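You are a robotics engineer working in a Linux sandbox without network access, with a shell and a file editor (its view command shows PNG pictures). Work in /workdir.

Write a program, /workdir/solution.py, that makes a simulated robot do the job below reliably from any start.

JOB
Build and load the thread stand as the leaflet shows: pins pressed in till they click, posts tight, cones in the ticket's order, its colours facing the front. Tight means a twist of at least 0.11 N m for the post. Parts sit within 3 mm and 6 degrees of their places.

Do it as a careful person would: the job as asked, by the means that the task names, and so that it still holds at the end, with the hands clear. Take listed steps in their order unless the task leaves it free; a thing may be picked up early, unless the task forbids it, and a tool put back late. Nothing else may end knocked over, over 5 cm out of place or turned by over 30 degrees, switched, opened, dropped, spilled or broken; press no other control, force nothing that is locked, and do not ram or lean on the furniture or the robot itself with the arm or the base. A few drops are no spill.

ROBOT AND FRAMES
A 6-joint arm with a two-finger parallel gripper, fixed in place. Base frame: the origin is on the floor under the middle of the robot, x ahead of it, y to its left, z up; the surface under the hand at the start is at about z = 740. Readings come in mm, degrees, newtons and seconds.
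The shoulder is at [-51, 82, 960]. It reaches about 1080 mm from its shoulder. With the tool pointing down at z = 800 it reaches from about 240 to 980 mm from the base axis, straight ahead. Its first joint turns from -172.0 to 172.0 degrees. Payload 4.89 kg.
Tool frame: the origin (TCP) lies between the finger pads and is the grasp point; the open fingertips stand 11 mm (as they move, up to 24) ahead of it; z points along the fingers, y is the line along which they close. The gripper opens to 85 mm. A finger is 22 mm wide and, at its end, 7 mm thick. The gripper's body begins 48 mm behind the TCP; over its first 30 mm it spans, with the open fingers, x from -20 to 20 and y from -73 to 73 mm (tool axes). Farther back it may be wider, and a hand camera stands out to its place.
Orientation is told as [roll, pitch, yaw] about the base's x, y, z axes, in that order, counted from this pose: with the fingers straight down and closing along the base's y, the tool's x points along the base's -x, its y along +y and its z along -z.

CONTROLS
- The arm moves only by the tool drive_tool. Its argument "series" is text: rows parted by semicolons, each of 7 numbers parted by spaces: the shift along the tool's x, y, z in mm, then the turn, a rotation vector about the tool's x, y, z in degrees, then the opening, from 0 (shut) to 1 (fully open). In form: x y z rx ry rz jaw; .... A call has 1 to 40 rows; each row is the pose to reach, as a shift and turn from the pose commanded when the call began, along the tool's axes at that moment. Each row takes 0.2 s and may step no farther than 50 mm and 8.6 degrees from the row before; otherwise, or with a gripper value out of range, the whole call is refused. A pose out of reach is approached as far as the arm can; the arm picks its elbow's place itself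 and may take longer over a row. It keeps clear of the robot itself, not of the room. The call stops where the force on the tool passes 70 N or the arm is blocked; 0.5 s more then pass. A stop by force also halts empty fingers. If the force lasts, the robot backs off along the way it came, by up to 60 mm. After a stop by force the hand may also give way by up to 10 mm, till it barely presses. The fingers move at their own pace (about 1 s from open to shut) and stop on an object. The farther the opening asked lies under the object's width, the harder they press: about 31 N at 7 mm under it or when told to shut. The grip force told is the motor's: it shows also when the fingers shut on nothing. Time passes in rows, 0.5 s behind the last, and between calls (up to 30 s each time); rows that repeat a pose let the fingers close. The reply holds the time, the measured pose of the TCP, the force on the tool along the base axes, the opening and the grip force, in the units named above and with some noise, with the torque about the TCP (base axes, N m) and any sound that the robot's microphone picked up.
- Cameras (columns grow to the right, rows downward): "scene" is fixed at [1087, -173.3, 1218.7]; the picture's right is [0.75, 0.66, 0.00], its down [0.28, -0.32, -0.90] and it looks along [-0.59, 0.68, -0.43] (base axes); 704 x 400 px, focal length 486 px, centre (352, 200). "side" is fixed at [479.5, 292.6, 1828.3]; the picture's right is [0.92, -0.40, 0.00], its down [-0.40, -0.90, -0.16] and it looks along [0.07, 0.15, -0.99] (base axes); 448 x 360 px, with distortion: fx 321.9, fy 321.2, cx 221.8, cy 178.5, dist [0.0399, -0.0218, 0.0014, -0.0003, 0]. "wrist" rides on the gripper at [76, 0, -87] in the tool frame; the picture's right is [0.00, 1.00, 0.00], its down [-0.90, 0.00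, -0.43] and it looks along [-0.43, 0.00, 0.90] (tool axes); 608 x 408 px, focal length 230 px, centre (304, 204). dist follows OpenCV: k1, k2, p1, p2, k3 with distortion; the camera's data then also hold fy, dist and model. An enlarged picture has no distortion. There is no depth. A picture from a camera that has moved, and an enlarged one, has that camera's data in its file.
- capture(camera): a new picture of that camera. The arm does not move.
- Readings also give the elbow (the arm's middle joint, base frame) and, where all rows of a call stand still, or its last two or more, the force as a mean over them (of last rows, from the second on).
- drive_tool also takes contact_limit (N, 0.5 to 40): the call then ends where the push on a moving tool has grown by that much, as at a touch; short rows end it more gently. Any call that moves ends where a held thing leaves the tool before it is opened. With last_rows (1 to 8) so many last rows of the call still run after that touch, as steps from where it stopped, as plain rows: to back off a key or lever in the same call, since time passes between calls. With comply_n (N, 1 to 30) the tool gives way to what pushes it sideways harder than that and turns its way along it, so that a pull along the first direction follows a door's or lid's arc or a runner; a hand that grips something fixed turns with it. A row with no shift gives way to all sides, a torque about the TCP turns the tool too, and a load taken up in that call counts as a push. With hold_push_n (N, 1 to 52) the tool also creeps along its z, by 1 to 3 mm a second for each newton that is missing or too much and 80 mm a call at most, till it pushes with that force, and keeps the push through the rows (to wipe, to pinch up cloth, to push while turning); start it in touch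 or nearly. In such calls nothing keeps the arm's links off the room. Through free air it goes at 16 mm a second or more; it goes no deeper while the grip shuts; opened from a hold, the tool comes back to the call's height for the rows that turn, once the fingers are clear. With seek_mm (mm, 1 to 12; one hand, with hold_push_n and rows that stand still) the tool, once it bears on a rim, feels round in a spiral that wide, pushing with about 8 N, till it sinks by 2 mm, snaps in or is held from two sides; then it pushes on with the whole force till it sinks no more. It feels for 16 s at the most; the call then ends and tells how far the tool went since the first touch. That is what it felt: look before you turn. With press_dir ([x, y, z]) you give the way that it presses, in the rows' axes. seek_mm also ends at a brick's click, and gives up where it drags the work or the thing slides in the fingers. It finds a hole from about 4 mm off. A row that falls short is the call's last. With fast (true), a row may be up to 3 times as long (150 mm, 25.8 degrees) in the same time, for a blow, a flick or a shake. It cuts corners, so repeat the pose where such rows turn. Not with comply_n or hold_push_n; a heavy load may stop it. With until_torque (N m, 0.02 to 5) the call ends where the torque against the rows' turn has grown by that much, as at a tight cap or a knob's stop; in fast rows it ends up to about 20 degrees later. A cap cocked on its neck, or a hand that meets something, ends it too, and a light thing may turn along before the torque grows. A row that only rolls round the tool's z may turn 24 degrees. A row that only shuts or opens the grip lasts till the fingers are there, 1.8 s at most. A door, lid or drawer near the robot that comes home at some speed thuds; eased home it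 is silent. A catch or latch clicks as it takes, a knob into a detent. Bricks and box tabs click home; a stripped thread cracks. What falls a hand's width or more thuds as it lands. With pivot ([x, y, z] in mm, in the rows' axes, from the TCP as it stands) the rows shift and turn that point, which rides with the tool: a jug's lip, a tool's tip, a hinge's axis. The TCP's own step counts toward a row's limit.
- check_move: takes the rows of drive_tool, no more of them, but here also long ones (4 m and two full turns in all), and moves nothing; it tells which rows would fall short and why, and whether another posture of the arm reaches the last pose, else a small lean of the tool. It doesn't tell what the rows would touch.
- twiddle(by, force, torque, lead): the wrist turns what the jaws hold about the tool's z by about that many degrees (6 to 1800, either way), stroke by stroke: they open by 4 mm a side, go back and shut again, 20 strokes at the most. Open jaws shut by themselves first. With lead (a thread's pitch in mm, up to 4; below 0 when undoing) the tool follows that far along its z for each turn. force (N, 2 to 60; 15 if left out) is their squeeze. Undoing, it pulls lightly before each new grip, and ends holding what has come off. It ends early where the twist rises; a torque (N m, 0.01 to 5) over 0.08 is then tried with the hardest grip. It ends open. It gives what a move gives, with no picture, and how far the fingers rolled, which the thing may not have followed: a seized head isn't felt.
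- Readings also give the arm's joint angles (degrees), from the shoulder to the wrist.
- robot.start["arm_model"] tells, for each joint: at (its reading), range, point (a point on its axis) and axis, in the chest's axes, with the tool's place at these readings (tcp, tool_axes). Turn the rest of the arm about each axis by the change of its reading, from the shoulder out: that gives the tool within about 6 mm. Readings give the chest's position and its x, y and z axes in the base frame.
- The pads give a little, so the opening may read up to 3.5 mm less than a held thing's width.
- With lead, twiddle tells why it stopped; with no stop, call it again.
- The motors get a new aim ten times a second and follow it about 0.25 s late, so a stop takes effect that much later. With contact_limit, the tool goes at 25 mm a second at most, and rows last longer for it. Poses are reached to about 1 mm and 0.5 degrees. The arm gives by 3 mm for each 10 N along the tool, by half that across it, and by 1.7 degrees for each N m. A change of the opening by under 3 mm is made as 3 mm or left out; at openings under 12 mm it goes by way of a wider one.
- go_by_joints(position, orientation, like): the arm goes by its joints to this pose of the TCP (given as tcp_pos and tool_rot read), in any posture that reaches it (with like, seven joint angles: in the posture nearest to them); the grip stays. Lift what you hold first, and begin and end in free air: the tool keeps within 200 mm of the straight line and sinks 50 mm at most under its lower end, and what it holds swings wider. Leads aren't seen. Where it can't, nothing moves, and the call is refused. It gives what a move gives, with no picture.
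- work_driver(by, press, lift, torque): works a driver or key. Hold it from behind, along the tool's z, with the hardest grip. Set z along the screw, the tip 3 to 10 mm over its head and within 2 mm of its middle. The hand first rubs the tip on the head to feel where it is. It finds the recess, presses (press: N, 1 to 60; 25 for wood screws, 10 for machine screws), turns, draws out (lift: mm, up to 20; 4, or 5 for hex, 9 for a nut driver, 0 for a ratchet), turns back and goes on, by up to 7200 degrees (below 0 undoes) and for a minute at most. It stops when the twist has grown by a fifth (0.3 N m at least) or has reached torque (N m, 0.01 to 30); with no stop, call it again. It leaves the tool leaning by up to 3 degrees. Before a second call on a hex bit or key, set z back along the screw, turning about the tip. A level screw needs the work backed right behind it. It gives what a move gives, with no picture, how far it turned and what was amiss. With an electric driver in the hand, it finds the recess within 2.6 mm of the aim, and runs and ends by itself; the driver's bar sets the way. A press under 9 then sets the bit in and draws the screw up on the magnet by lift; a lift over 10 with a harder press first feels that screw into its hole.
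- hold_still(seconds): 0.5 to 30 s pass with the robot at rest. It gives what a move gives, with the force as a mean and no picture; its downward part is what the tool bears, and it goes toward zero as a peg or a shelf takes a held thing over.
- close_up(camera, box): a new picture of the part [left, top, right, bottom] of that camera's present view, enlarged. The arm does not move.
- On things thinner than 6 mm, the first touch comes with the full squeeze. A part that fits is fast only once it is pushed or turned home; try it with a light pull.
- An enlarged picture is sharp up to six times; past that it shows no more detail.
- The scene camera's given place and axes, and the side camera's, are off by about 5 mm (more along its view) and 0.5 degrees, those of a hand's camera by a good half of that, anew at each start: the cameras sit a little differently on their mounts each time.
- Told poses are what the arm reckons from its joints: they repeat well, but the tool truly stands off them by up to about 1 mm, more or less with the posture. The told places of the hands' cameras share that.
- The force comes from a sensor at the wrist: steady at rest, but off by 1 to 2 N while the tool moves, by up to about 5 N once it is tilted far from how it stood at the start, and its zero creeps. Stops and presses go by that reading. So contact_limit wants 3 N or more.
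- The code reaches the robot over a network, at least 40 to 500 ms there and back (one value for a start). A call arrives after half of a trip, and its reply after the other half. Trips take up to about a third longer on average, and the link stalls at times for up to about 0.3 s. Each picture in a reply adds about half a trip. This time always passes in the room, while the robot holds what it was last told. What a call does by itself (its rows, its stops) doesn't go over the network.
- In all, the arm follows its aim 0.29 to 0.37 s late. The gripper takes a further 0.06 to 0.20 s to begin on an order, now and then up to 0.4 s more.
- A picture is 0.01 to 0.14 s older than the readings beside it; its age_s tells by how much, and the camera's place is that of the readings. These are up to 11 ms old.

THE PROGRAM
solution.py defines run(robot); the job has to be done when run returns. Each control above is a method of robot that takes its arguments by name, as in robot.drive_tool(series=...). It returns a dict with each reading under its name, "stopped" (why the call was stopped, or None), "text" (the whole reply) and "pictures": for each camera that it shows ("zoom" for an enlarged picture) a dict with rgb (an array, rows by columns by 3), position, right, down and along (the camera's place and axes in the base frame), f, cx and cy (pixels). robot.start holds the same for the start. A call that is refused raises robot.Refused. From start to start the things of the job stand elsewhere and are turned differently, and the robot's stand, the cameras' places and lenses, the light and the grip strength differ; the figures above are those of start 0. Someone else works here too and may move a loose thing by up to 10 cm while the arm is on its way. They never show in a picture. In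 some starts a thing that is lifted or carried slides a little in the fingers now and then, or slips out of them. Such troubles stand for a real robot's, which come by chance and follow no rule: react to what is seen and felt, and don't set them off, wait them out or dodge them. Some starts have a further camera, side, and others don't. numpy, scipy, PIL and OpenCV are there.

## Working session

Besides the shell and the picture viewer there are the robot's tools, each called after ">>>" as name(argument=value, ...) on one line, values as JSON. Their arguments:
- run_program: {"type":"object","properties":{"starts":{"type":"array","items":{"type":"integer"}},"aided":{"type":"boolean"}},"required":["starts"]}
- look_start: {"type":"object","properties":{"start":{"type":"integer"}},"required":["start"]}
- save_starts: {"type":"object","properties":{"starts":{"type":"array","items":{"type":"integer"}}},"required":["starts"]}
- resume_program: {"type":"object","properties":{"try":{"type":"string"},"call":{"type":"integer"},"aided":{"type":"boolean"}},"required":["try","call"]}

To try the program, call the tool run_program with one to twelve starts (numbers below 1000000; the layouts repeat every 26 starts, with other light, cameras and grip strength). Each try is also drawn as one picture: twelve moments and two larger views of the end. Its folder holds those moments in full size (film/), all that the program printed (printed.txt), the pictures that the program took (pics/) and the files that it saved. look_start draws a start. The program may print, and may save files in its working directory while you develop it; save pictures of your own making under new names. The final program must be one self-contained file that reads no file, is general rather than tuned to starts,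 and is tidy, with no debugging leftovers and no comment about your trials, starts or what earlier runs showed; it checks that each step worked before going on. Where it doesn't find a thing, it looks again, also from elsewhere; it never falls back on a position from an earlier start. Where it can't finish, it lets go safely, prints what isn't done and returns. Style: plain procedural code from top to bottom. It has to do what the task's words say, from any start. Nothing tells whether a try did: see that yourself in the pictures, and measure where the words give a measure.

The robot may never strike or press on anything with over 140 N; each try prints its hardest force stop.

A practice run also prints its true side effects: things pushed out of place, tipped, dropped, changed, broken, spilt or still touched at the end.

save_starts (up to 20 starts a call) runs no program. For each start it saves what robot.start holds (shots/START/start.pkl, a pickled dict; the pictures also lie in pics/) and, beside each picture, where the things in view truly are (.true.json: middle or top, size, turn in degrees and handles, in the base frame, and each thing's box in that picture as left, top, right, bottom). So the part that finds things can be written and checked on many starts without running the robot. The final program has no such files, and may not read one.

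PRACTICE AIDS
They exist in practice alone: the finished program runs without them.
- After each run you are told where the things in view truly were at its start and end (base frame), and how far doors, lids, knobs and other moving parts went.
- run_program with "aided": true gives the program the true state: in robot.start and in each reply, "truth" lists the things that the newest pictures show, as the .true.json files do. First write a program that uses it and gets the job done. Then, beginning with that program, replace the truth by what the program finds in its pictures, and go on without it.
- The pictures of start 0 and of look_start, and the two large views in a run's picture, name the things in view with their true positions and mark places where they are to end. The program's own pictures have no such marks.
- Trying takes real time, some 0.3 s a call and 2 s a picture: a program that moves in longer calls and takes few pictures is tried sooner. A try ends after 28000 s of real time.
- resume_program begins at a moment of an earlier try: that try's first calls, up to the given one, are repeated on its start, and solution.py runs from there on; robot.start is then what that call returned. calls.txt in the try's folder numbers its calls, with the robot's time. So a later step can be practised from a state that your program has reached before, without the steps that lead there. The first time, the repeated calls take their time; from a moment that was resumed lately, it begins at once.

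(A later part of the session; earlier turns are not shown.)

```bash
cd /workdir && cat src/a_core.py src/b_models.py
```

```text
"""Builds and loads the thread stand: pins, posts, cone seats, cones, guide rail, ticket."""
from types import SimpleNamespace

import cv2
import numpy as np
from scipy.optimize import least_squares, linear_sum_assignment
from scipy.spatial.transform import Rotation

TABLE = 740.0

# What the program knows: the robot's last reply and aim, the camera's mount, the things.
state = SimpleNamespace()


class Trouble(Exception):
    """A step did not work out, but may be tried again."""


class Failure(Exception):
    """The job cannot be finished."""


# ---------------------------------------------------------------- poses (4 x 4, mm)

def shift(x=0.0, y=0.0, z=0.0):
    pose = np.eye(4)
    pose[:3, 3] = x, y, z
    return pose


def turn(x=0.0, y=0.0, z=0.0):
    pose = np.eye(4)
    pose[:3, :3] = Rotation.from_rotvec([x, y, z], degrees=True).as_matrix()
    return pose


def twist(six):
    return shift(*six[:3]) @ turn(*six[3:])


def untwist(pose):
    return np.r_[pose[:3, 3], Rotation.from_matrix(pose[:3, :3]).as_rotvec(degrees=True)]


def inverse(pose):
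    return np.linalg.inv(pose)


def apply(pose, points):
    return np.asarray(points, float) @ pose[:3, :3].T + pose[:3, 3]


def heading(vector):
    return np.degrees(np.arctan2(vector[1], vector[0]))


def wrap(angle):
    return (angle + 180) % 360 - 180


def apart(a, b):
    return np.hypot(*(a[:2, 3] - b[:2, 3]))


def tilt_of(pose):
    return np.degrees(np.arccos(np.clip(pose[2, 2], -1, 1)))


def unit(vector):
    return vector / max(np.linalg.norm(vector), 1e-9)


# ---------------------------------------------------------------- pictures

def develop(shot, mount):
    told = shift(*shot["position"])
    told[:3, :3] = np.column_stack([shot["right"], shot["down"], shot["along"]])
    return dict(told=told, eye=told @ mount, f=shot["f"], centre=np.array([shot["cx"], shot["cy"]]) - 0.5,
                log=np.log(shot["rgb"].astype(np.float32) + 20), clear=np.ones(shot["rgb"].shape[:2], np.float32))


def project(pic, points):
    local = apply(inverse(pic["eye"]), points)
    return pic["centre"] + pic["f"] * local[..., :2] / np.maximum(local[..., 2:], 1.0)


def sample(image, pixels):
    """The image at these pixels; NaN outside of it."""
    grid = pixels.reshape(-1, pixels.shape[-2], 2).astype(np.float32)
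    values = np.concatenate([cv2.remap(image, grid[i:i + 30000], None, cv2.INTER_LINEAR, borderValue=(np.nan,) * 3)
                             for i in range(0, len(grid), 30000)])
    return values.reshape(pixels.shape[:-1] + image.shape[2:])


# ---------------------------------------------------------------- edge models
# A model is an array of edge samples: point, tangent, and by how much the log colour
# on the tangent's left (the inside of a ring or outline) exceeds that on its right.
# A contrast of zero stands for an edge of either sense, as on shiny metal.

def edge_rows(points, tangents, contrast):
    return np.hstack([points, np.broadcast_to(tangents, points.shape), np.broadcast_to(contrast, points.shape)])


def line(a, b, contrast, count=8):
    a, b = np.array(a, float), np.array(b, float)
    return edge_rows(a + np.outer((np.arange(count) + 0.5) / count, b - a), (b - a) / np.linalg.norm(b - a), contrast)


def ring(radius, z, contrast, count=20, x=0.0, y=0.0, facing=0.0, span=360.0):
    a = np.radians(facing + span * ((np.arange(count) + 0.5) / count - 0.5))
    points = np.column_stack([x + radius * np.cos(a), y + radius * np.sin(a), 0 * a + z])
    return edge_rows(points, np.column_stack([-np.sin(a), np.cos(a), 0 * a]), contrast)


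def flanks(eye, r0, z0, r1, z1, contrast, count=8, x=0.0, y=0.0):
    """The two sides of an upright round body, as seen from eye."""
    facing = np.arctan2(eye[1] - y, eye[0] - x)
    level = r0 + (r1 - r0) * (eye[2] - z0) / (z1 - z0)
    spread = np.arccos(np.clip(level / max(np.hypot(eye[0] - x, eye[1] - y), 1.0), -0.9, 0.9))
    ends = [[(x + r * np.cos(a), y + r * np.sin(a), z) for r, z in ((r0, z0), (r1, z1))]
            for a in (facing + spread, facing - spread)]
    return np.vstack([line(*ends[0], contrast, count), line(*ends[1][::-1], contrast, count)])


def outline(eye, x0, x1, y0, y1, top, foot, contrast, pitch=10.0):
    """A box's outline: sides that face the eye count at the height foot, the others at top."""
    sides = [((x0, y0), (x1, y0), eye[1] < y0), ((x1, y0), (x1, y1), eye[0] > x1),
             ((x1, y1), (x0, y1), eye[1] > y1), ((x0, y1), (x0, y0), eye[0] < x0)]
    return np.vstack([line((*a, foot if near else top), (*b, foot if near else top), contrast,
                           int(np.clip(np.hypot(b[0] - a[0], b[1] - a[1]) / pitch, 6, 16))) for a, b, near in sides])


def moved_model(model, pose):
    """The model of a thing that stands at this pose in another frame."""
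    def edges(eye):
        rows = model(apply(inverse(pose), eye))
        return np.hstack([apply(pose, rows[:, :3]), rows[:, 3:6] @ pose[:3, :3].T, rows[:, 6:]])
    return edges


def lay_out(pic, model, pose):
    """A model's points, their pixels, the edges' normals in the picture, and the contrasts."""
    rows = model(apply(inverse(pose), pic["eye"][:3, 3]))
    pixels = project(pic, apply(pose, rows[:, :3]))
    along = project(pic, apply(pose, rows[:, :3] + 0.1 * rows[:, 3:6])) - pixels
    normals = along[:, ::-1] * [1, -1] / np.maximum(np.linalg.norm(along, axis=1, keepdims=True), 1e-9)
    return rows[:, :3], pixels, normals, rows[:, 6:]


def strength(image, pixels, normals, contrast, width):
    """The colour step across each edge sample, as a share of the step expected."""
    step = np.nan_to_num(sample(image, pixels + width * normals) - sample(image, pixels - width * normals))
    size = (contrast ** 2).sum(-1)
    return np.where(size > 0, (step * contrast).sum(-1) / np.maximum(size, 1e-9), np.linalg.norm(step, axis=-1) / 0.2)


def agreement(image, pixels, normals, contrast, width):
    return np.clip(strength(image, pixels, normals, contrast, width), -1, 1)


def pixel_size(pic, pose):
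    return max(apply(inverse(pic["eye"]), pose[:3, 3])[2], 60.0) / pic["f"]


def search(pic, model, pose, reach, swing=0.0, step=1.0):
    """The best match among poses up to reach mm and swing degrees from this one, in its own plane."""
    width = max(1.2, step / pixel_size(pic, pose))
    image = cv2.GaussianBlur(pic["log"], (0, 0), 0.5 * width)
    ticks = np.arange(-reach, reach + step / 2, step)
    offsets = np.array([(x, y, 0) for x in ticks for y in ticks])
    extent = np.linalg.norm(lay_out(pic, model, pose)[0][:, :2], axis=1).max()
    best = (-1.0, pose)
    for angle in np.linspace(-swing, swing, 1 + 2 * int(np.ceil(np.radians(swing) * extent / step / 1.5))):
        turned = pose @ turn(z=angle)
        points, _, normals, contrast = lay_out(pic, model, turned)
        scores = agreement(image, project(pic, apply(turned, points + offsets[:, None])), normals, contrast, width).mean(1)
        if scores.max() > best[0]:
            best = (scores.max(), turned @ shift(*offsets[scores.argmax()]))
    return best[1], best[0]


def snap(pic, model, pose, reach):
    """Model points with the edge pixels found within reach mm of them, their normals and weights."""
    points, pixels, normals, contrast = lay_out(pic, model, pose)
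    half = max(2.0, reach / pixel_size(pic, pose))
    ticks = np.arange(-half, half + 0.1, 0.25)
    image = cv2.GaussianBlur(pic["log"], (0, 0), 0.8)
    slope = strength(image, pixels + ticks[:, None, None] * normals, normals, contrast, 1.0)
    peak = slope.argmax(0)
    weights = np.clip(slope.max(0) * 1.5, 0, 1) * (peak > 0) * (peak < len(ticks) - 1) * (sample(pic["clear"], pixels) > 0.5)
    return points, pixels + ticks[peak, None] * normals, normals, weights


def refine(pics, model, pose, slack, reach=1.5):
    """Fit a pose to the edges. slack: how far it may shift and turn along its own six axes."""
    slack = np.array(slack, float)
    free = np.flatnonzero(slack)
    change = np.zeros(6)

    def misfit(values):
        change[free] = values
        moved = pose @ twist(change)
        return np.concatenate([weights * ((project(pic, apply(moved, points)) - pixels) * normals).sum(1)
                               for pic, (points, pixels, normals, weights) in zip(pics, found)] + [values / slack[free]])

    for near in (reach, reach / 2, reach / 3):
        found = [snap(pic, model, pose @ twist(change), near) for pic in pics]
        change[free] = least_squares(misfit, change[free].copy(), loss="soft_l1", f_scale=0.5).x
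    return pose @ twist(change)


def match(pic, model, pose):
    """The share of a model's edges that the picture shows at this pose; hidden ones count less."""
    _, pixels, normals, contrast = lay_out(pic, model, pose)
    width = max(1.5, 0.6 / pixel_size(pic, pose))
    shown = sample(pic["clear"], pixels) > 0.5
    scores = agreement(cv2.GaussianBlur(pic["log"], (0, 0), 0.5 * width), pixels, normals, contrast, width)
    return scores[shown].sum() / (shown.sum() + 0.3 * (~shown).sum())


def fit(pic, model, pose, reach, swing=0.0, step=1.0):
    pose, _ = search(pic, model, pose, reach, swing, step)
    pose = refine([pic], model, pose, (5, 5, 0, 0, 0, swing), 1.5 * step)
    return pose, match(pic, model, pose)
# ---------------------------------------------------------------- the things of the job
# A thing's origin is the middle of its foot, its -y side is its front. The base's origin
# lies on its top, amid the holes.

BRIGHT = np.array([0.2, 0.2, 0.2])
WOOD = np.array([0.25, 0.05, -0.15])
PURPLE = np.array([-0.15, -0.35, 0.05])
EITHER = np.zeros(3)

ROUND = ("pin", "post", "seat", "cone")
BASE_HEIGHT = 20.0
HOLES = (-93.0, -31.0, 31.0, 93.0)
STUDS = (-148.0, 148.0)
SLOT = -46.0
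HOLDER_PINS = [shift(x, -30, 14) for x in (75, 25, -25, -75)]
HOLDER_POSTS = [shift(x, 30, 4) for x in (60, -60)]
LEAFLET_LEAN = 30.0


def hole_edges(eye):
    return ring(3.9, -0.8, -1.5 * BRIGHT, 16)


def base_edges(eye):
    return np.vstack([outline(eye, -170, 170, -58, 40, 0, 0, BRIGHT),
                      outline(eye, -35.6, 35.6, SLOT - 7, SLOT + 7, 14, 0, 2 * PURPLE - BRIGHT)])


def holder_edges(eye):
    return outline(eye, -100, 100, -52, 52, 26, 26, WOOD)


def stand_edges(eye):
    return outline(eye, -40, 40, -20, 20, 8, 8, WOOD, 6)


def racked_ticket_edges(eye):
    """The ticket's stand, which holds it to within a millimetre."""
    return np.vstack([outline(eye, -40, 40, -20, 20, 0, 0, WOOD, 5), outline(eye, -35.6, 35.6, -7, 7, 14, 14, EITHER, 8)])


def leaflet_edges(eye):
    up = np.array([0, np.sin(np.radians(LEAFLET_LEAN)), np.cos(np.radians(LEAFLET_LEAN))])
    left, right = np.array([-215, 0, 1.0]), np.array([215, 0, 1.0])
    return np.vstack([line(left, right, BRIGHT, 24), line(right, right + 120 * up, BRIGHT), line(left + 120 * up, left, BRIGHT)])


def pin_edges(eye):
    return np.vstack([ring(3, 69, EITHER, 10), flanks(eye, 6, 14, 6, 58, EITHER), ring(6, 12, EITHER, 8, facing=heading(eye), span=170)])


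def post_edges(eye):
    return np.vstack([ring(2.2, 165, EITHER, 10), ring(10.8, 149, EITHER, 20), flanks(eye, 7, 30, 7, 120, EITHER)])


def seat_edges(eye):
    return np.vstack([ring(22, 0, -BRIGHT, 12, facing=heading(eye), span=170), ring(22, 4, -BRIGHT, 12, facing=heading(eye) + 180, span=170),
                      ring(6.8, 22, -0.3 * BRIGHT, 8)])


def cone_edges(eye):
    return np.vstack([ring(5, 85, -2 * BRIGHT, 12), ring(8, 85, BRIGHT, 12), flanks(eye, 22, 6, 17.7, 70, EITHER, 6)])


def eyelet_edges(eye):
    return np.vstack([ring(5.5, 12.5, BRIGHT - PURPLE, 8, x) for x in HOLES])


def rail_edges(eye):
    return np.vstack([outline(eye, -163, 163, -11, 11, 12, 0, PURPLE), eyelet_edges(eye)])


# ---------------------------------------------------------------- the shapes of the parts and of the hand

def lathe(*profile):
    """The corners of a convex round piece with this profile of (radius, z)."""
    return np.vstack([ring(radius, z, EITHER, 24)[:, :3] for radius, z in profile])


def brick(half_x, half_y, z0, z1):
    return np.array([(x, y, z) for x in (-half_x, half_x) for y in (-half_y, half_y) for z in (z0, z1)], float)


def beads(a, b, radius):
    """Spheres (x, y, z, radius) that fill a rod from a to b."""
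    count = 1 + int(np.ceil(np.linalg.norm(np.subtract(b, a)) / radius / 1.3))
    return [(*point, radius) for point in np.linspace(a, b, count)]


def wreath(radius, z, size, count):
    return [(*row[:3], size) for row in ring(radius - size, z, EITHER, count)]


# The convex pieces that make up each part's outline; of a cone, only the thread counts.
PIECES = {"pin": [lathe((2.5, 0), (3.5, 2), (3.5, 12)), lathe((6, 12), (6, 58), (3, 69))],
          "post": [lathe((7, 0), (7, 132)), lathe((11, 132), (11, 149)), lathe((4, 149), (4, 158), (2.2, 165))],
          "seat": [lathe((22, 0), (22, 4.5)), lathe((12.5, 4), (12.5, 18), (9.5, 22))],
          "cone": [lathe((22, 5), (17.7, 73))],
          "rail": [brick(163, 11, 0, 12)],
          "ticket": [brick(30, 1, 0, 48)]}

MIDDLES = {kind: (np.vstack(pieces).min(0) + np.vstack(pieces).max(0)) / 2 for kind, pieces in PIECES.items()}

PART_BEADS = {"pin": np.array(beads((0, 0, 17), (0, 0, 56), 6) + [(0, 0, 3.5, 3.5), (0, 0, 65.5, 3.5)]),
              "post": np.array(beads((0, 0, 7), (0, 0, 132), 7) + beads((0, 0, 138), (0, 0, 143), 11) + [(0, 0, 162, 3)]),
              "seat": np.array(wreath(22, 2.2, 2.2, 16) + wreath(11.5, 18, 4, 8)),
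              "cone": np.array(wreath(23.5, 3, 3, 16) + beads((0, 0, 24), (0, 0, 45), 20) + wreath(18, 69, 4, 12) + [(0, 0, 77, 8)]),
              "rail": np.array([(x, y, 6, 6) for x in np.linspace(-157, 157, 21) for y in (-5, 5)]),
              "ticket": np.array([(x, 0, z, 1) for x in np.linspace(-29, 29, 7) for z in np.linspace(1, 47, 6)])}


def silhouette(kind, eye):
    """The edges of a part's outline as seen from eye, however it lies."""
    ahead = unit(MIDDLES[kind] - eye)
    right = unit(np.cross(ahead, (0.3, 0.5, 0.81)))

    def flat(points):
        return (1000 * (points - eye) @ np.column_stack([right, np.cross(right, ahead)]) / ((points - eye) @ ahead)[:, None]).astype(np.float32)

    loops = [piece[cv2.convexHull(flat(piece), returnPoints=False)[:, 0]] for piece in PIECES[kind]]
    pitch = np.ptp(np.vstack(loops), axis=0).max() / 25
    rows = []
    for loop in loops:
        sides = np.roll(loop, -1, 0) - loop
        ends = np.cumsum(np.linalg.norm(sides, axis=1))
        marks = np.arange(pitch / 2, ends[-1], pitch)
        index = np.searchsorted(ends, marks)
        tangents = sides[index] / np.linalg.norm(sides[index], axis=1, keepdims=True)
        points = loop[index] + sides[index] - tangents * (ends[index] - marks)[:, None]
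        others = [flat(other) for other in loops if other is not loop]
        free = [all(cv2.pointPolygonTest(other, point.tolist(), True) < -0.5 for other in others) for point in flat(points)]
        rows.append(edge_rows(points, tangents, EITHER)[free])
    return np.vstack(rows)


def finger_beads(opening):
    angle = np.arctan2(37, 44) - np.arcsin((opening / 2 - 5.7) / np.hypot(37, 44))
    c, s = np.cos(angle), np.sin(angle)
    knuckle = np.array([opening / 2 + 7.5, -77 + 37 * s + 44 * c])
    elbow = np.array([30.6 + 31.5 * c + 6.1 * s, -83 + 31.5 * s - 6.1 * c])
    heel = knuckle + [18, -6.5]
    links = [(knuckle + [-3.7, 41], knuckle + [-3.7, 10], 3.7, 11), (knuckle + [1, 36], knuckle, 4, 8), (knuckle, heel, 6, 13.5),
             (heel, elbow, 6, 10), (elbow, (30.6, -83), 6, 10), (knuckle, (13.2, -77), 6, 19.5)]
    return np.array([bead for a, b, radius, half in links for x in (radius - half, half - radius) for side in (-1, 1)
                     for bead in beads((x, side * a[0], a[1]), (x, side * b[0], b[1]), radius)])


def finger_length(opening):
    """How far the fingertips stand ahead of the TCP."""
    return finger_beads(opening)[0, 2] + 3.7


BODY_BEADS = np.array(beads((0, 0, -112), (0, 0, -190), 39) + beads((0, 0, -210), (0, 0, -250), 55)
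                      + beads((0, -22, -85), (0, 22, -85), 21) + beads((0, -10, -66), (0, 10, -66), 18)
                      + beads((84, 0, -98), (38, 0, -122), 18) + beads((-42, 0, -92), (-42, 0, -108), 21))


def hand_beads(opening):
    return np.vstack([finger_beads(opening), BODY_BEADS])
```

```bash
cd /workdir && cat src/c_detect.py src/d_world.py src/e_motion.py src/f_survey.py
```

```text
# ---------------------------------------------------------------- finding things in wide pictures

CELL = 2.0
CAMERA = shift(76, 0, -87) @ turn(y=-25.47) @ turn(z=90)


def cover_hand(pic, opening):
    """Notes which pixels show the room and not the hand."""
    clear = np.ones(pic["log"].shape[:2], np.uint8)
    for bead in np.vstack([finger_beads(opening), [(0, 0, -66, 20), (0, -15, -66, 20), (0, 15, -66, 20)]]):
        local = apply(inverse(CAMERA), bead[:3])
        if local[2] > 20:
            middle = pic["centre"] + pic["f"] * local[:2] / local[2]
            size = pic["f"] * (bead[3] + 2) * np.linalg.norm(local) / local[2] ** 2
            cv2.circle(clear, tuple(int(v) for v in middle), int(size), 0, -1)
    pic["clear"] = clear.astype(np.float32)


def in_view(pic, points):
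    """Whether the picture shows these places well: steeply from above and not behind the hand."""
    away = points - pic["eye"][:3, 3]
    steep = np.linalg.norm(away[..., :2], axis=-1) < -1.2 * away[..., 2]
    return steep & (sample(pic["clear"], project(pic, points)) > 0.99)


def plan_view(pic, z):
    """The picture laid flat on the level z: each cell's place, colour against the table's, and validity."""
    ticks = np.arange(-1.2, 1.2, CELL / (pic["eye"][2, 3] - TABLE)) * (pic["eye"][2, 3] - TABLE)
    x, y = np.meshgrid(ticks + pic["eye"][0, 3], ticks + pic["eye"][1, 3])
    places = np.dstack([x, y, 0 * x + z])
    valid = in_view(pic, places)
    colours = np.nan_to_num(sample(pic["log"], project(pic, places)))
    if "table" not in pic:
        shown = colours[valid]
        pic["table"] = np.median(shown[shown.mean(1) < np.percentile(shown.mean(1), 70)], axis=0)
    return places, (colours - pic["table"]) * valid[..., None], valid


def is_white(tint):
    return (tint.min(-1) > 0.25) & (np.ptp(tint, axis=-1) < 0.3)


def is_wood(tint):
    return (tint[..., 0] - tint[..., 1] > 0.15) & (tint[..., 1] - tint[..., 2] > 0.1) & (tint[..., 1] - tint[..., 2] < 0.62)


def is_purple(tint):
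    return (tint[..., 2] - tint[..., 1] > 0.28) & (tint[..., 0] - tint[..., 1] > 0.08)


def is_black(tint):
    return (tint.max(-1) < -0.3) & (np.ptp(tint, axis=-1) < 0.25)


def peaks(scores, least, spacing):
    """Rows and columns of the local maxima over least, best first."""
    scores, found = scores.copy(), []
    while scores.max() > least and len(found) < 8:
        row, column = np.unravel_index(scores.argmax(), scores.shape)
        found.append((row, column))
        cv2.circle(scores, (int(column), int(row)), int(spacing / CELL), -1.0, -1)
    return found


def disc_mean(image, outer, inner=-1.0):
    ticks = np.arange(-int(outer / CELL) - 1, int(outer / CELL) + 2) * CELL
    radius = np.hypot(*np.meshgrid(ticks, ticks))
    kernel = ((radius <= outer) & (radius > inner)).astype(np.float32)
    return cv2.filter2D(image.astype(np.float32), -1, kernel / kernel.sum())


def find_boxes(pic, colour, z, length, width, least):
    """Rough poses of rectangles of this colour and size on the level z."""
    places, tint, _ = plan_view(pic, z)
    mask = colour(tint).astype(np.float32)
    size = len(mask)
    inner = (int(length / CELL) | 1, int(width / CELL) | 1)
    outer = (inner[0] + 8, inner[1] + 8)
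    rim = np.prod(outer) / np.prod(inner)
    best, angles = np.zeros_like(mask), np.zeros_like(mask)
    for angle in np.arange(0, 180, 3.0 if length > 300 else 6.0):
        rotation = cv2.getRotationMatrix2D((size / 2, size / 2), angle, 1)
        turned = cv2.warpAffine(mask, rotation, (size, size))
        within = cv2.blur(turned, inner)
        scores = within - (rim * cv2.blur(turned, outer) - within) / (rim - 1)
        scores = cv2.warpAffine(scores, rotation, (size, size), flags=cv2.WARP_INVERSE_MAP | cv2.INTER_LINEAR)
        angles[scores > best] = angle
        best = np.maximum(best, scores)
    return [shift(*places[cell][:2], TABLE) @ turn(z=angles[cell]) for cell in peaks(best, least, length / 2)]


def find_bases(pic):
    return [shift(z=BASE_HEIGHT) @ pose @ turn(z=way) @ shift(y=9)
            for pose in find_boxes(pic, is_white, TABLE + BASE_HEIGHT, 340, 98, 0.45) for way in (0, 180)]


def find_holders(pic):
    return find_boxes(pic, is_wood, TABLE + 26, 200, 104, 0.45)


def find_stands(pic):
    return find_boxes(pic, is_wood, TABLE + 8, 80, 40, 0.35)


def find_rails(pic):
    return find_boxes(pic, is_purple, TABLE + 9, 326, 24, 0.45)


def find_seats(pic):
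    places, tint, _ = plan_view(pic, TABLE + 4)
    black = is_black(tint)
    return [shift(*places[cell][:2], TABLE) for cell in peaks(disc_mean(black, 21) - disc_mean(black, 32, 25), 0.5, 35)]


def find_cones(pic):
    places, tint, _ = plan_view(pic, TABLE + 85)
    light = tint.min(-1)
    tube = disc_mean(light, 8, 5)
    scores = np.minimum(tube - disc_mean(light, 3), tube - disc_mean(light, 15, 10)) * (disc_mean(np.ptp(tint, axis=-1), 17, 10) > 0.15)
    return [shift(*places[cell][:2], TABLE) for cell in peaks(scores, 0.15, 35)]


def find_leaflets(pic):
    return [search(pic, leaflet_edges, pose_of(one("base")) @ shift(0, 240, -BASE_HEIGHT), 180, 40, 6.0)[0]]


# kind: how many there are, rough finder, edge model, search swing in degrees, least match
KINDS = {"base": (1, find_bases, base_edges, 3, 0.74),
         "leaflet": (1, find_leaflets, leaflet_edges, 3, 0.5),
         "holder": (1, find_holders, holder_edges, 5, 0.62),
         "stand": (1, find_stands, stand_edges, 8, 0.62),
         "rail": (1, find_rails, rail_edges, 3, 0.7),
         "seat": (4, find_seats, seat_edges, 0, 0.7),
         "cone": (4, find_cones, cone_edges, 0, 0.68)}

LOOSE = ["holder", "stand", "rail", "seat", "cone"]


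def chroma(colour):
    """A colour for comparing: its hue and saturation count more than its lightness."""
    return colour - 0.6 * colour.mean()


def thread_colour(pic, pose):
    points = np.vstack([ring(radius, 73, EITHER)[:, :3] for radius in (11, 13, 15)])
    return chroma(np.nanmedian(sample(pic["log"], project(pic, apply(pose, points))), axis=0) - pic["table"])


def detect(pic, kind):
    """The things of this kind that a wide picture shows."""
    _, finder, model, swing, least = KINDS[kind]
    fits = [fit(pic, model, pose, 10 if swing else 6, swing, 2.0) for pose in finder(pic)]
    return [dict(kind=kind, on=None, pose=pose, match=score, colour=thread_colour(pic, pose) if kind == "cone" else None)
            for pose, score in fits if score > least]
# ---------------------------------------------------------------- the things as known, and the room they leave
# A thing is a dict: its kind, what it is on (None for the table), and its pose there.

def rod(radius, z0, z1, x=0.0):
    return shift(x=x, z=(z0 + z1) / 2), (radius, radius, (z1 - z0) / 2), radius


def block(half_x, half_y, z0, z1, y=0.0):
    return shift(y=y, z=(z0 + z1) / 2), (half_x, half_y, (z1 - z0) / 2), 0.0


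SOLIDS = {"base": [block(170, 49, -20, 0, -9), block(36, 7, 0, 14, SLOT), rod(4, 0, 12, STUDS[0]), rod(4, 0, 12, STUDS[1])],
          "leaflet": [(turn(x=-LEAFLET_LEAN) @ shift(0, 20, 150), (217, 22, 152), 0.0), block(217, 70, 0, 90, 125)],
          "holder": [block(100, 52, 0, 26)],
          "stand": [block(40, 20, 0, 8), block(36, 7, 0, 22)],
          "ticket": [block(30, 1, 0, 48)],
          "rail": [block(163, 11, 0, 12)],
          "pin": [rod(6, 0, 69)],
          "post": [rod(7, 0, 150), rod(11, 132, 149), rod(4, 149, 165)],
          "seat": [rod(22, 0, 5), rod(12.5, 0, 22)],
          "cone": [rod(23.5, 0, 8), rod(22, 0, 35), rod(20, 0, 73), rod(9, 0, 85)]}


def pose_of(thing):
    return thing["pose"] if thing["on"] is None else pose_of(thing["on"]) @ thing["pose"]


def one(kind):
    return next((thing for thing in state.things if thing["kind"] == kind), None)


def installed(kind):
    return [thing for thing in state.things if thing["kind"] == kind and thing["on"] is one("base")]


def waiting(kind):
    return [thing for thing in state.things if thing["kind"] == kind and thing["on"] is not one("base")]


def forget(thing):
    state.things = [other for other in state.things if other is not thing]


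def lose(part, pose):
    """Notes that a part has to be searched for, near this pose."""
    forget(part)
    state.held, state.lost = None, dict(part, on=None, pose=pose)


def distance(solid, pose, points):
    place, half, rounding = solid
    beyond = np.abs(apply(inverse(pose @ place), points)) - half
    flat = beyond[:, :2] + rounding
    flat = np.linalg.norm(np.maximum(flat, 0), axis=1) + np.minimum(flat.max(1), 0) - rounding
    return np.hypot(np.maximum(flat, 0), np.maximum(beyond[:, 2], 0)) + np.minimum(np.maximum(flat, beyond[:, 2]), 0)


def gap_to_things(points, ignore=(), most=100.0):
    """How far these points are from the known things, up to most."""
    flat = points.reshape(-1, 3)
    low, high = flat.min(0), flat.max(0)
    gaps = np.full(len(flat), most)
    for thing in state.things:
        if not any(thing is other for other in ignore):
            for solid in SOLIDS[thing["kind"]]:
                middle = apply(pose_of(thing), solid[0][:3, 3])
                if np.linalg.norm(middle - np.clip(middle, low, high)) < np.linalg.norm(solid[1]) + most:
                    gaps = np.minimum(gaps, distance(solid, pose_of(thing), flat))
    return gaps.reshape(points.shape[:-1])


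def gap_to_all(points, most=100.0):
    return np.minimum(gap_to_things(points, most=most), points[..., 2] - TABLE)


def beads_at(pose, spheres):
    return np.column_stack([apply(pose, spheres[:, :3]), spheres[:, 3]])


def clearance(poses, spheres, ignore=(), table=TABLE - 8):
    """The least room left between the things and the wrist with these spheres of the hand, at these poses."""
    spheres = np.vstack([beads_at(pose, spheres) for pose in poses] + [wrist_beads(pose) for pose in poses])
    return (np.minimum(gap_to_things(spheres[:, :3], ignore), spheres[:, 2] - table) - spheres[:, 3]).min()


def moving_beads(opening):
    """The hand with what it holds."""
    if state.held is None:
        return hand_beads(opening)
    return np.vstack([hand_beads(opening), beads_at(state.held["pose"], PART_BEADS[state.held["kind"]] + [0, 0, 0, 4])])


def on_base(pose):
    x, y, _ = apply(inverse(pose_of(one("base"))), pose[:3, 3])
    return abs(x) < 175 and -63 < y < 45


def share_in_view(pic, thing):
    return in_view(pic, apply(thing["pose"], lay_out(pic, KINDS[thing["kind"]][2], thing["pose"])[0])).mean()


def take_stock(pics, kinds):
    """Brings the known things up to date with these wide pictures."""
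    for kind in kinds:
        room = KINDS[kind][0] - (len(installed(kind)) if kind != "base" else 0)
        old = [thing for thing in state.things if thing["kind"] == kind and thing["on"] is None]
        found = []
        for new in sorted((new for pic in pics if room for new in detect(pic, kind)), key=lambda new: -new["match"]):
            if (kind == "base" or not on_base(new["pose"])) and all(apart(new["pose"], other["pose"]) > 30 for other in found):
                found.append(new)
        found = found[:room]
        missed = [thing for thing in old if all(apart(thing["pose"], new["pose"]) > 30 for new in found)]
        missed.sort(key=lambda thing: max(share_in_view(pic, thing) for pic in pics))
        if KINDS[kind][0] == 1 and old and found:
            renew(old[0], found[0]["pose"])
        else:
            state.things = [thing for thing in state.things if not any(thing is other for other in old)]
            state.things += found + missed[:room - len(found)]


def renew(thing, pose):
    """Gives a known thing a newly seen pose, keeping which side is its front."""
    if thing["kind"] not in ("base", "leaflet") and pose[:3, 0] @ thing["pose"][:3, 0] < 0:
        pose = pose @ turn(z=180)
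    thing["pose"] = pose
# ---------------------------------------------------------------- moving the arm

FIRST_AXIS = np.array([60.0, 0.0])
DOWN = turn(y=180)


def hand_pose(point, yaw, lean=0.0):
    """Fingers down at this point; a lean swings them away from the camera's side."""
    return shift(*point) @ turn(z=yaw) @ DOWN @ turn(y=-lean)


def raised(pose, by):
    return shift(z=by) @ pose


def wrist_links(pose):
    """For this hand pose: where the wrist's last two axes meet, and the ways its two links lead from there to the forearm."""
    wrist = pose[:3, 3] - 242 * pose[:3, 2]
    out = wrist[:2] - FIRST_AXIS
    first = np.arctan2(out[1], out[0]) - np.arcsin(min(1.0, 134 / np.hypot(*out)))
    across = np.array([np.sin(first), -np.cos(first), 0])
    return wrist, unit(np.cross(pose[:3, 2], across)), across


def wrist_beads(pose):
    wrist, inward, across = wrist_links(pose)
    return np.array([(*(wrist + 100 * inward + along * across), 58) for along in (-15, 60, 134)])


def arm_strain(pose):
    """How far the arm is stretched for this pose, and its last joint's angle."""
    wrist, inward, across = wrist_links(pose)
    return (np.linalg.norm(wrist + 100 * inward + 134 * across - [*FIRST_AXIS, state.shoulder]),
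            heading([inward @ pose[:3, 0], -inward @ pose[:3, 1]]))


def reachable(pose):
    stretch, last = arm_strain(pose)
    return 330 < stretch < 800 and abs(last) < 155


def within_reach(pose):
    while arm_strain(pose)[0] > 804:
        inward = FIRST_AXIS - pose[:2, 3]
        pose = shift(*inward * 2 / np.linalg.norm(inward)) @ pose
    return pose


def unfold(pose):
    """A hand pose as place, yaw (counted so that the last joint keeps to its range) and swing."""
    _, _, z, w = Rotation.from_matrix((pose @ DOWN)[:3, :3]).as_quat()
    middle = heading(pose[:2, 3] - FIRST_AXIS) - 12
    yaw = middle + wrap(2 * heading([w, z]) - middle)
    return np.r_[pose[:3, 3], yaw, untwist(turn(z=-yaw) @ pose @ DOWN)[3:5]]


def between(a, b, step=30.0):
    """Poses that lead straight from a to b, a row apart."""
    a, b = unfold(a), unfold(b)
    count = int(np.ceil(max(np.linalg.norm((b - a)[:3]) / step, np.linalg.norm((b - a)[3:]) / 8, 0.01)))
    return [shift(*v[:3]) @ turn(z=v[3]) @ turn(*v[4:]) @ DOWN for v in np.linspace(a, b, count + 1)[1:]]


def hand_now():
    return shift(*state.reply["tcp_pos"]) @ turn(z=state.reply["tool_rot"][2]) @ turn(y=state.reply["tool_rot"][1]) \
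        @ turn(x=state.reply["tool_rot"][0]) @ DOWN


def call(control, **arguments):
    try:
        state.reply = {**state.reply, **getattr(state.robot, control)(**arguments)}
    except state.robot.Refused as refusal:
        raise Trouble(f"the robot refused a call: {refusal}") from None
    state.sounds += [line for line in state.reply["text"].splitlines() if line.startswith("heard")]
    dbg_call(control, arguments)  #D
    return state.reply


def check_grip():
    """Notices when the held part has left the fingers."""
    part, width = state.held, state.reply["grip_width"]
    if part and ("left the tool" in (state.reply["stopped"] or "") or width < max(part["width"] / 2, part["width"] - 9)):
        state.aim = hand_now()
        lose(part, hand_now() @ part["pose"])
        raise Trouble(f"the {part['kind']} slipped out of the fingers")


def drive(poses, **options):
    """Drives through these poses and tells why the arm stopped short, if it did."""
    while poses:
        rows = [np.r_[untwist(inverse(state.aim) @ pose), state.opening / 85] for pose in poses[:40]]
        count = next((i for i, row in enumerate(rows) if np.linalg.norm(row[3:6]) > 160), len(rows))
        reply = call("drive_tool", series="; ".join(" ".join(f"{v:.3f}" for v in row) for row in rows[:count]), **options)
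        check_grip()
        state.aim, poses = poses[count - 1], poses[count:]
        if reply["stopped"] or "hold_push_n" in options:
            state.aim = hand_now()
            return reply["stopped"]
    error = untwist(inverse(state.aim) @ hand_now())
    if np.linalg.norm(state.reply["force"]) < 4:
        state.aim = state.aim @ twist(error * (1.0 if np.abs(error).max() > 2 else 0.3))
    return None


def glide(poses):
    """Drives through free air."""
    stopped = drive(poses + poses[-1:] * 2)
    if stopped:
        raise Trouble(f"the arm was stopped: {stopped}")


def move(goal, step=30.0):
    glide(between(state.aim, goal, step))


def feel(goal, limit=4.0, step=4.0):
    """Moves gently toward the goal and ends at a touch; tells whether there was one."""
    return drive(between(state.aim, goal, step) + [goal], contact_limit=limit) is not None


def set_opening(opening):
    state.opening = opening
    return drive([state.aim])


def withdraw(by):
    glide([within_reach(pose) for pose in between(state.aim, raised(state.aim, by), 15)])


def travel(goal, opening=None):
    """Goes straight up, across at the lowest height with room to spare, and straight down."""
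    start = state.aim
    opening = state.opening if opening is None else opening
    spheres = np.vstack([moving_beads(state.opening), finger_beads(opening)])
    for z in np.arange(max(start[2, 3], goal[2, 3]), 1250, 15):
        tops = [raised(pose, z - pose[2, 3]) for pose in (start, goal)]
        across = [within_reach(pose) for pose in tops[:1] + between(*tops)]
        if clearance(across, spheres) > 22:
            break
    if z > start[2, 3] + 1:
        glide([within_reach(pose) for pose in between(start, tops[0], 20)])
    state.opening = opening
    glide(across[1:])
    if z > goal[2, 3] + 1:
        glide([within_reach(pose) for pose in between(tops[1], goal, 20)])


# ---------------------------------------------------------------- looking

def wide_picture():
    pic = develop(call("capture", camera="wrist")["pictures"]["wrist"], state.mount)
    cover_hand(pic, state.reply["grip_width"])
    dbg_pic(pic)  #D
    return pic


def close_picture(points, margin=12.0):
    """An enlarged picture that takes in these points."""
    lens = state.robot.start["pictures"]["wrist"]
    camera = dict(eye=hand_now() @ CAMERA @ state.mount, f=lens["f"], centre=np.array([lens["cx"], lens["cy"]]))
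    pixels = project(camera, np.atleast_2d(points))
    size = 2 * camera["centre"]
    share = np.clip(((np.ptp(pixels, axis=0) + 2 * margin / pixel_size(camera, shift(*np.atleast_2d(points)[0]))) / size).max(), 1 / 6, 0.98)
    middle = np.clip((pixels.min(0) + pixels.max(0)) / 2, size * share / 2, size * (1 - share / 2))
    box = [int(round(v)) for v in (*(middle - size * share / 2), *(middle + size * share / 2))]
    pic = develop(call("close_up", camera="wrist", box=box)["pictures"]["zoom"], state.mount)
    cover_hand(pic, state.reply["grip_width"])
    dbg_pic(pic)  #D
    return pic


def hover(pose):
    """Takes the open hand to this pose, or as near above it as reach and room allow."""
    while clearance([within_reach(pose)], hand_beads(85)) < 25:
        pose = raised(pose, 15)
    travel(within_reach(pose), 85.0)


def look_down(point, yaw, z=1050.0):
    """A wide picture from above this point."""
    hover(hand_pose((*point[:2], z), yaw) @ shift(x=-30))
    return wide_picture()
# ---------------------------------------------------------------- getting to know the bench

def base_pose():
    return pose_of(one("base"))


def base_yaw():
    """The hand's yaw that has the camera on the base's front side."""
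    return heading(base_pose()[:2, 1])


def find_base():
    """Sweeps the bench, beginning where the scene camera looks."""
    scene = state.robot.start["pictures"]["scene"]
    middle = scene["position"] + scene["along"] * (TABLE - scene["position"][2]) / scene["along"][2]
    for radius in (680, 520):
        for offset in (0, -22, 22, -44, 44, -66):
            azimuth = np.clip(heading(middle[:2] - FIRST_AXIS) + offset, -60, 100)
            take_stock([look_down(apply(shift(*FIRST_AXIS) @ turn(z=azimuth), (radius, 0, 0)), azimuth, 1090)], ["base"])
            if one("base"):
                return
    raise Failure("the base was not found")


def missing():
    return [kind for kind in KINDS if sum(thing["kind"] == kind for thing in state.things) < KINDS[kind][0]]


def survey():
    """Looks over the bench round the base, and from further places while things are missing."""
    pics = [look_down(apply(base_pose(), (u, v, 0)), base_yaw())
            for u, v in ((0, 90), (350, 60), (330, -130), (0, -130), (-400, -130), (-380, 90))]
    take_stock(pics[:1], ["leaflet"])
    take_stock(pics, LOOSE)
    for u, v, twisted in ((-480, 240, 60), (-220, 220, -60), (-600, -20, 60), (-200, -260, 60), (200, -260, -60),
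                          (520, -60, -60), (250, 200, 60), (0, 160, 90)):
        if missing():
            pics.append(look_down(apply(base_pose(), (u, v, 0)), base_yaw() + twisted, 1070))
            take_stock(pics[-1:], LOOSE + ["leaflet"] * (one("leaflet") is None))
    if set(missing()) & set(LOOSE):
        raise Failure("not found: " + ", ".join(missing()))
    return pics


def fill_holder(pics):
    """Notes the pins and posts in the holder, and the ticket in its stand."""
    holder, stand = one("holder"), one("stand")
    holder["pose"] = max((holder["pose"] @ turn(z=way) for way in (0, 180)),
                         key=lambda pose: sum(match(pic, pin_edges, pose @ place) for pic in pics for place in HOLDER_PINS))
    state.things += [dict(kind="pin", on=holder, pose=place) for place in HOLDER_PINS]
    state.things += [dict(kind="post", on=holder, pose=place) for place in HOLDER_POSTS]
    state.things.append(dict(kind="ticket", on=stand, pose=shift(z=8)))


def calibrate():
    """Finds how the wrist camera really sits, from the base's holes seen from several sides."""
    sightings = []
    for u, height, twisted in ((-110, 190, -45), (0, 190, -90), (0, 80, -90), (0, 80, 0), (0, 300, 0), (0, 190, 90), (0, 80, 90), (110, 190, 45)):
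        pose = hand_pose(apply(base_pose(), (u, 0, height)), base_yaw() + twisted)
        if not reachable(pose) or clearance([pose], hand_beads(85)) < 25:
            continue
        travel(pose, 85.0)
        pic = close_picture(apply(base_pose(), [(x, 0, 0) for x in HOLES]), 25)
        guess, _ = search(pic, lambda eye: np.vstack([ring(3.9, -0.8, -1.5 * BRIGHT, 12, x) for x in HOLES]), base_pose(), 14, 2, 1.0)
        for x in HOLES:
            hole, score = fit(pic, hole_edges, guess @ shift(x), 3, 0, 0.6)
            if score > 0.8:
                sightings.append((pic, x, project(pic, hole[:3, 3])))
    if len(sightings) < 12:
        raise Failure("the base's holes were not seen well enough")

    def misfit(values):
        base = base_pose() @ twist([*values[6:8], 0, 0, 0, values[8]])
        errors = [(project(dict(pic, eye=pic["told"] @ twist(values[:6])), apply(base, (x, 0, 0))) - pixel) * pixel_size(pic, base)
                  for pic, x, pixel in sightings]
        return np.r_[np.concatenate(errors), values[:6] / [25, 25, 25, 3, 3, 3]]

    values = least_squares(misfit, np.zeros(9), loss="soft_l1", f_scale=0.3).x
    dbg("calib", len(sightings), values, np.std(misfit(values)))  #D
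    state.mount = twist(values[:6])
    one("base")["pose"] = base_pose() @ twist([*values[6:8], 0, 0, 0, values[8]])


def check_base(pic):
    """Makes sure of the base's place; it stands loose and may have been moved."""
    seen, score = max((fit(pic, base_edges, base_pose(), *effort) for effort in ((6, 1, 1.0), (100, 20, 5.0))), key=lambda option: option[1])
    seen, score = fit(pic, base_edges, seen, 4, 1, 1.0)
    change = untwist(inverse(base_pose()) @ seen)
    dbg("base", score, match(pic, base_edges, base_pose()), change[[0, 1, 5]])  #D
    if score > max(0.5, match(pic, base_edges, base_pose()) + 0.15) and np.hypot(*change[:2]) + 2 * abs(change[5]) > 2.5:
        dbg("BASE MOVED")  #D
        one("base")["pose"] = seen


def get_bearings():
    find_base()
    pics = survey()
    fill_holder(pics)
    calibrate()
    for pic in pics:
        pic["eye"] = pic["told"] @ state.mount
    take_stock(pics, LOOSE)
    state.table = np.median([pic["table"] for pic in pics], axis=0)
    state.bench = cv2.convexHull(np.array([pose_of(thing)[:2, 3] for thing in state.things], np.float32))
    dbg_world()  #D
```

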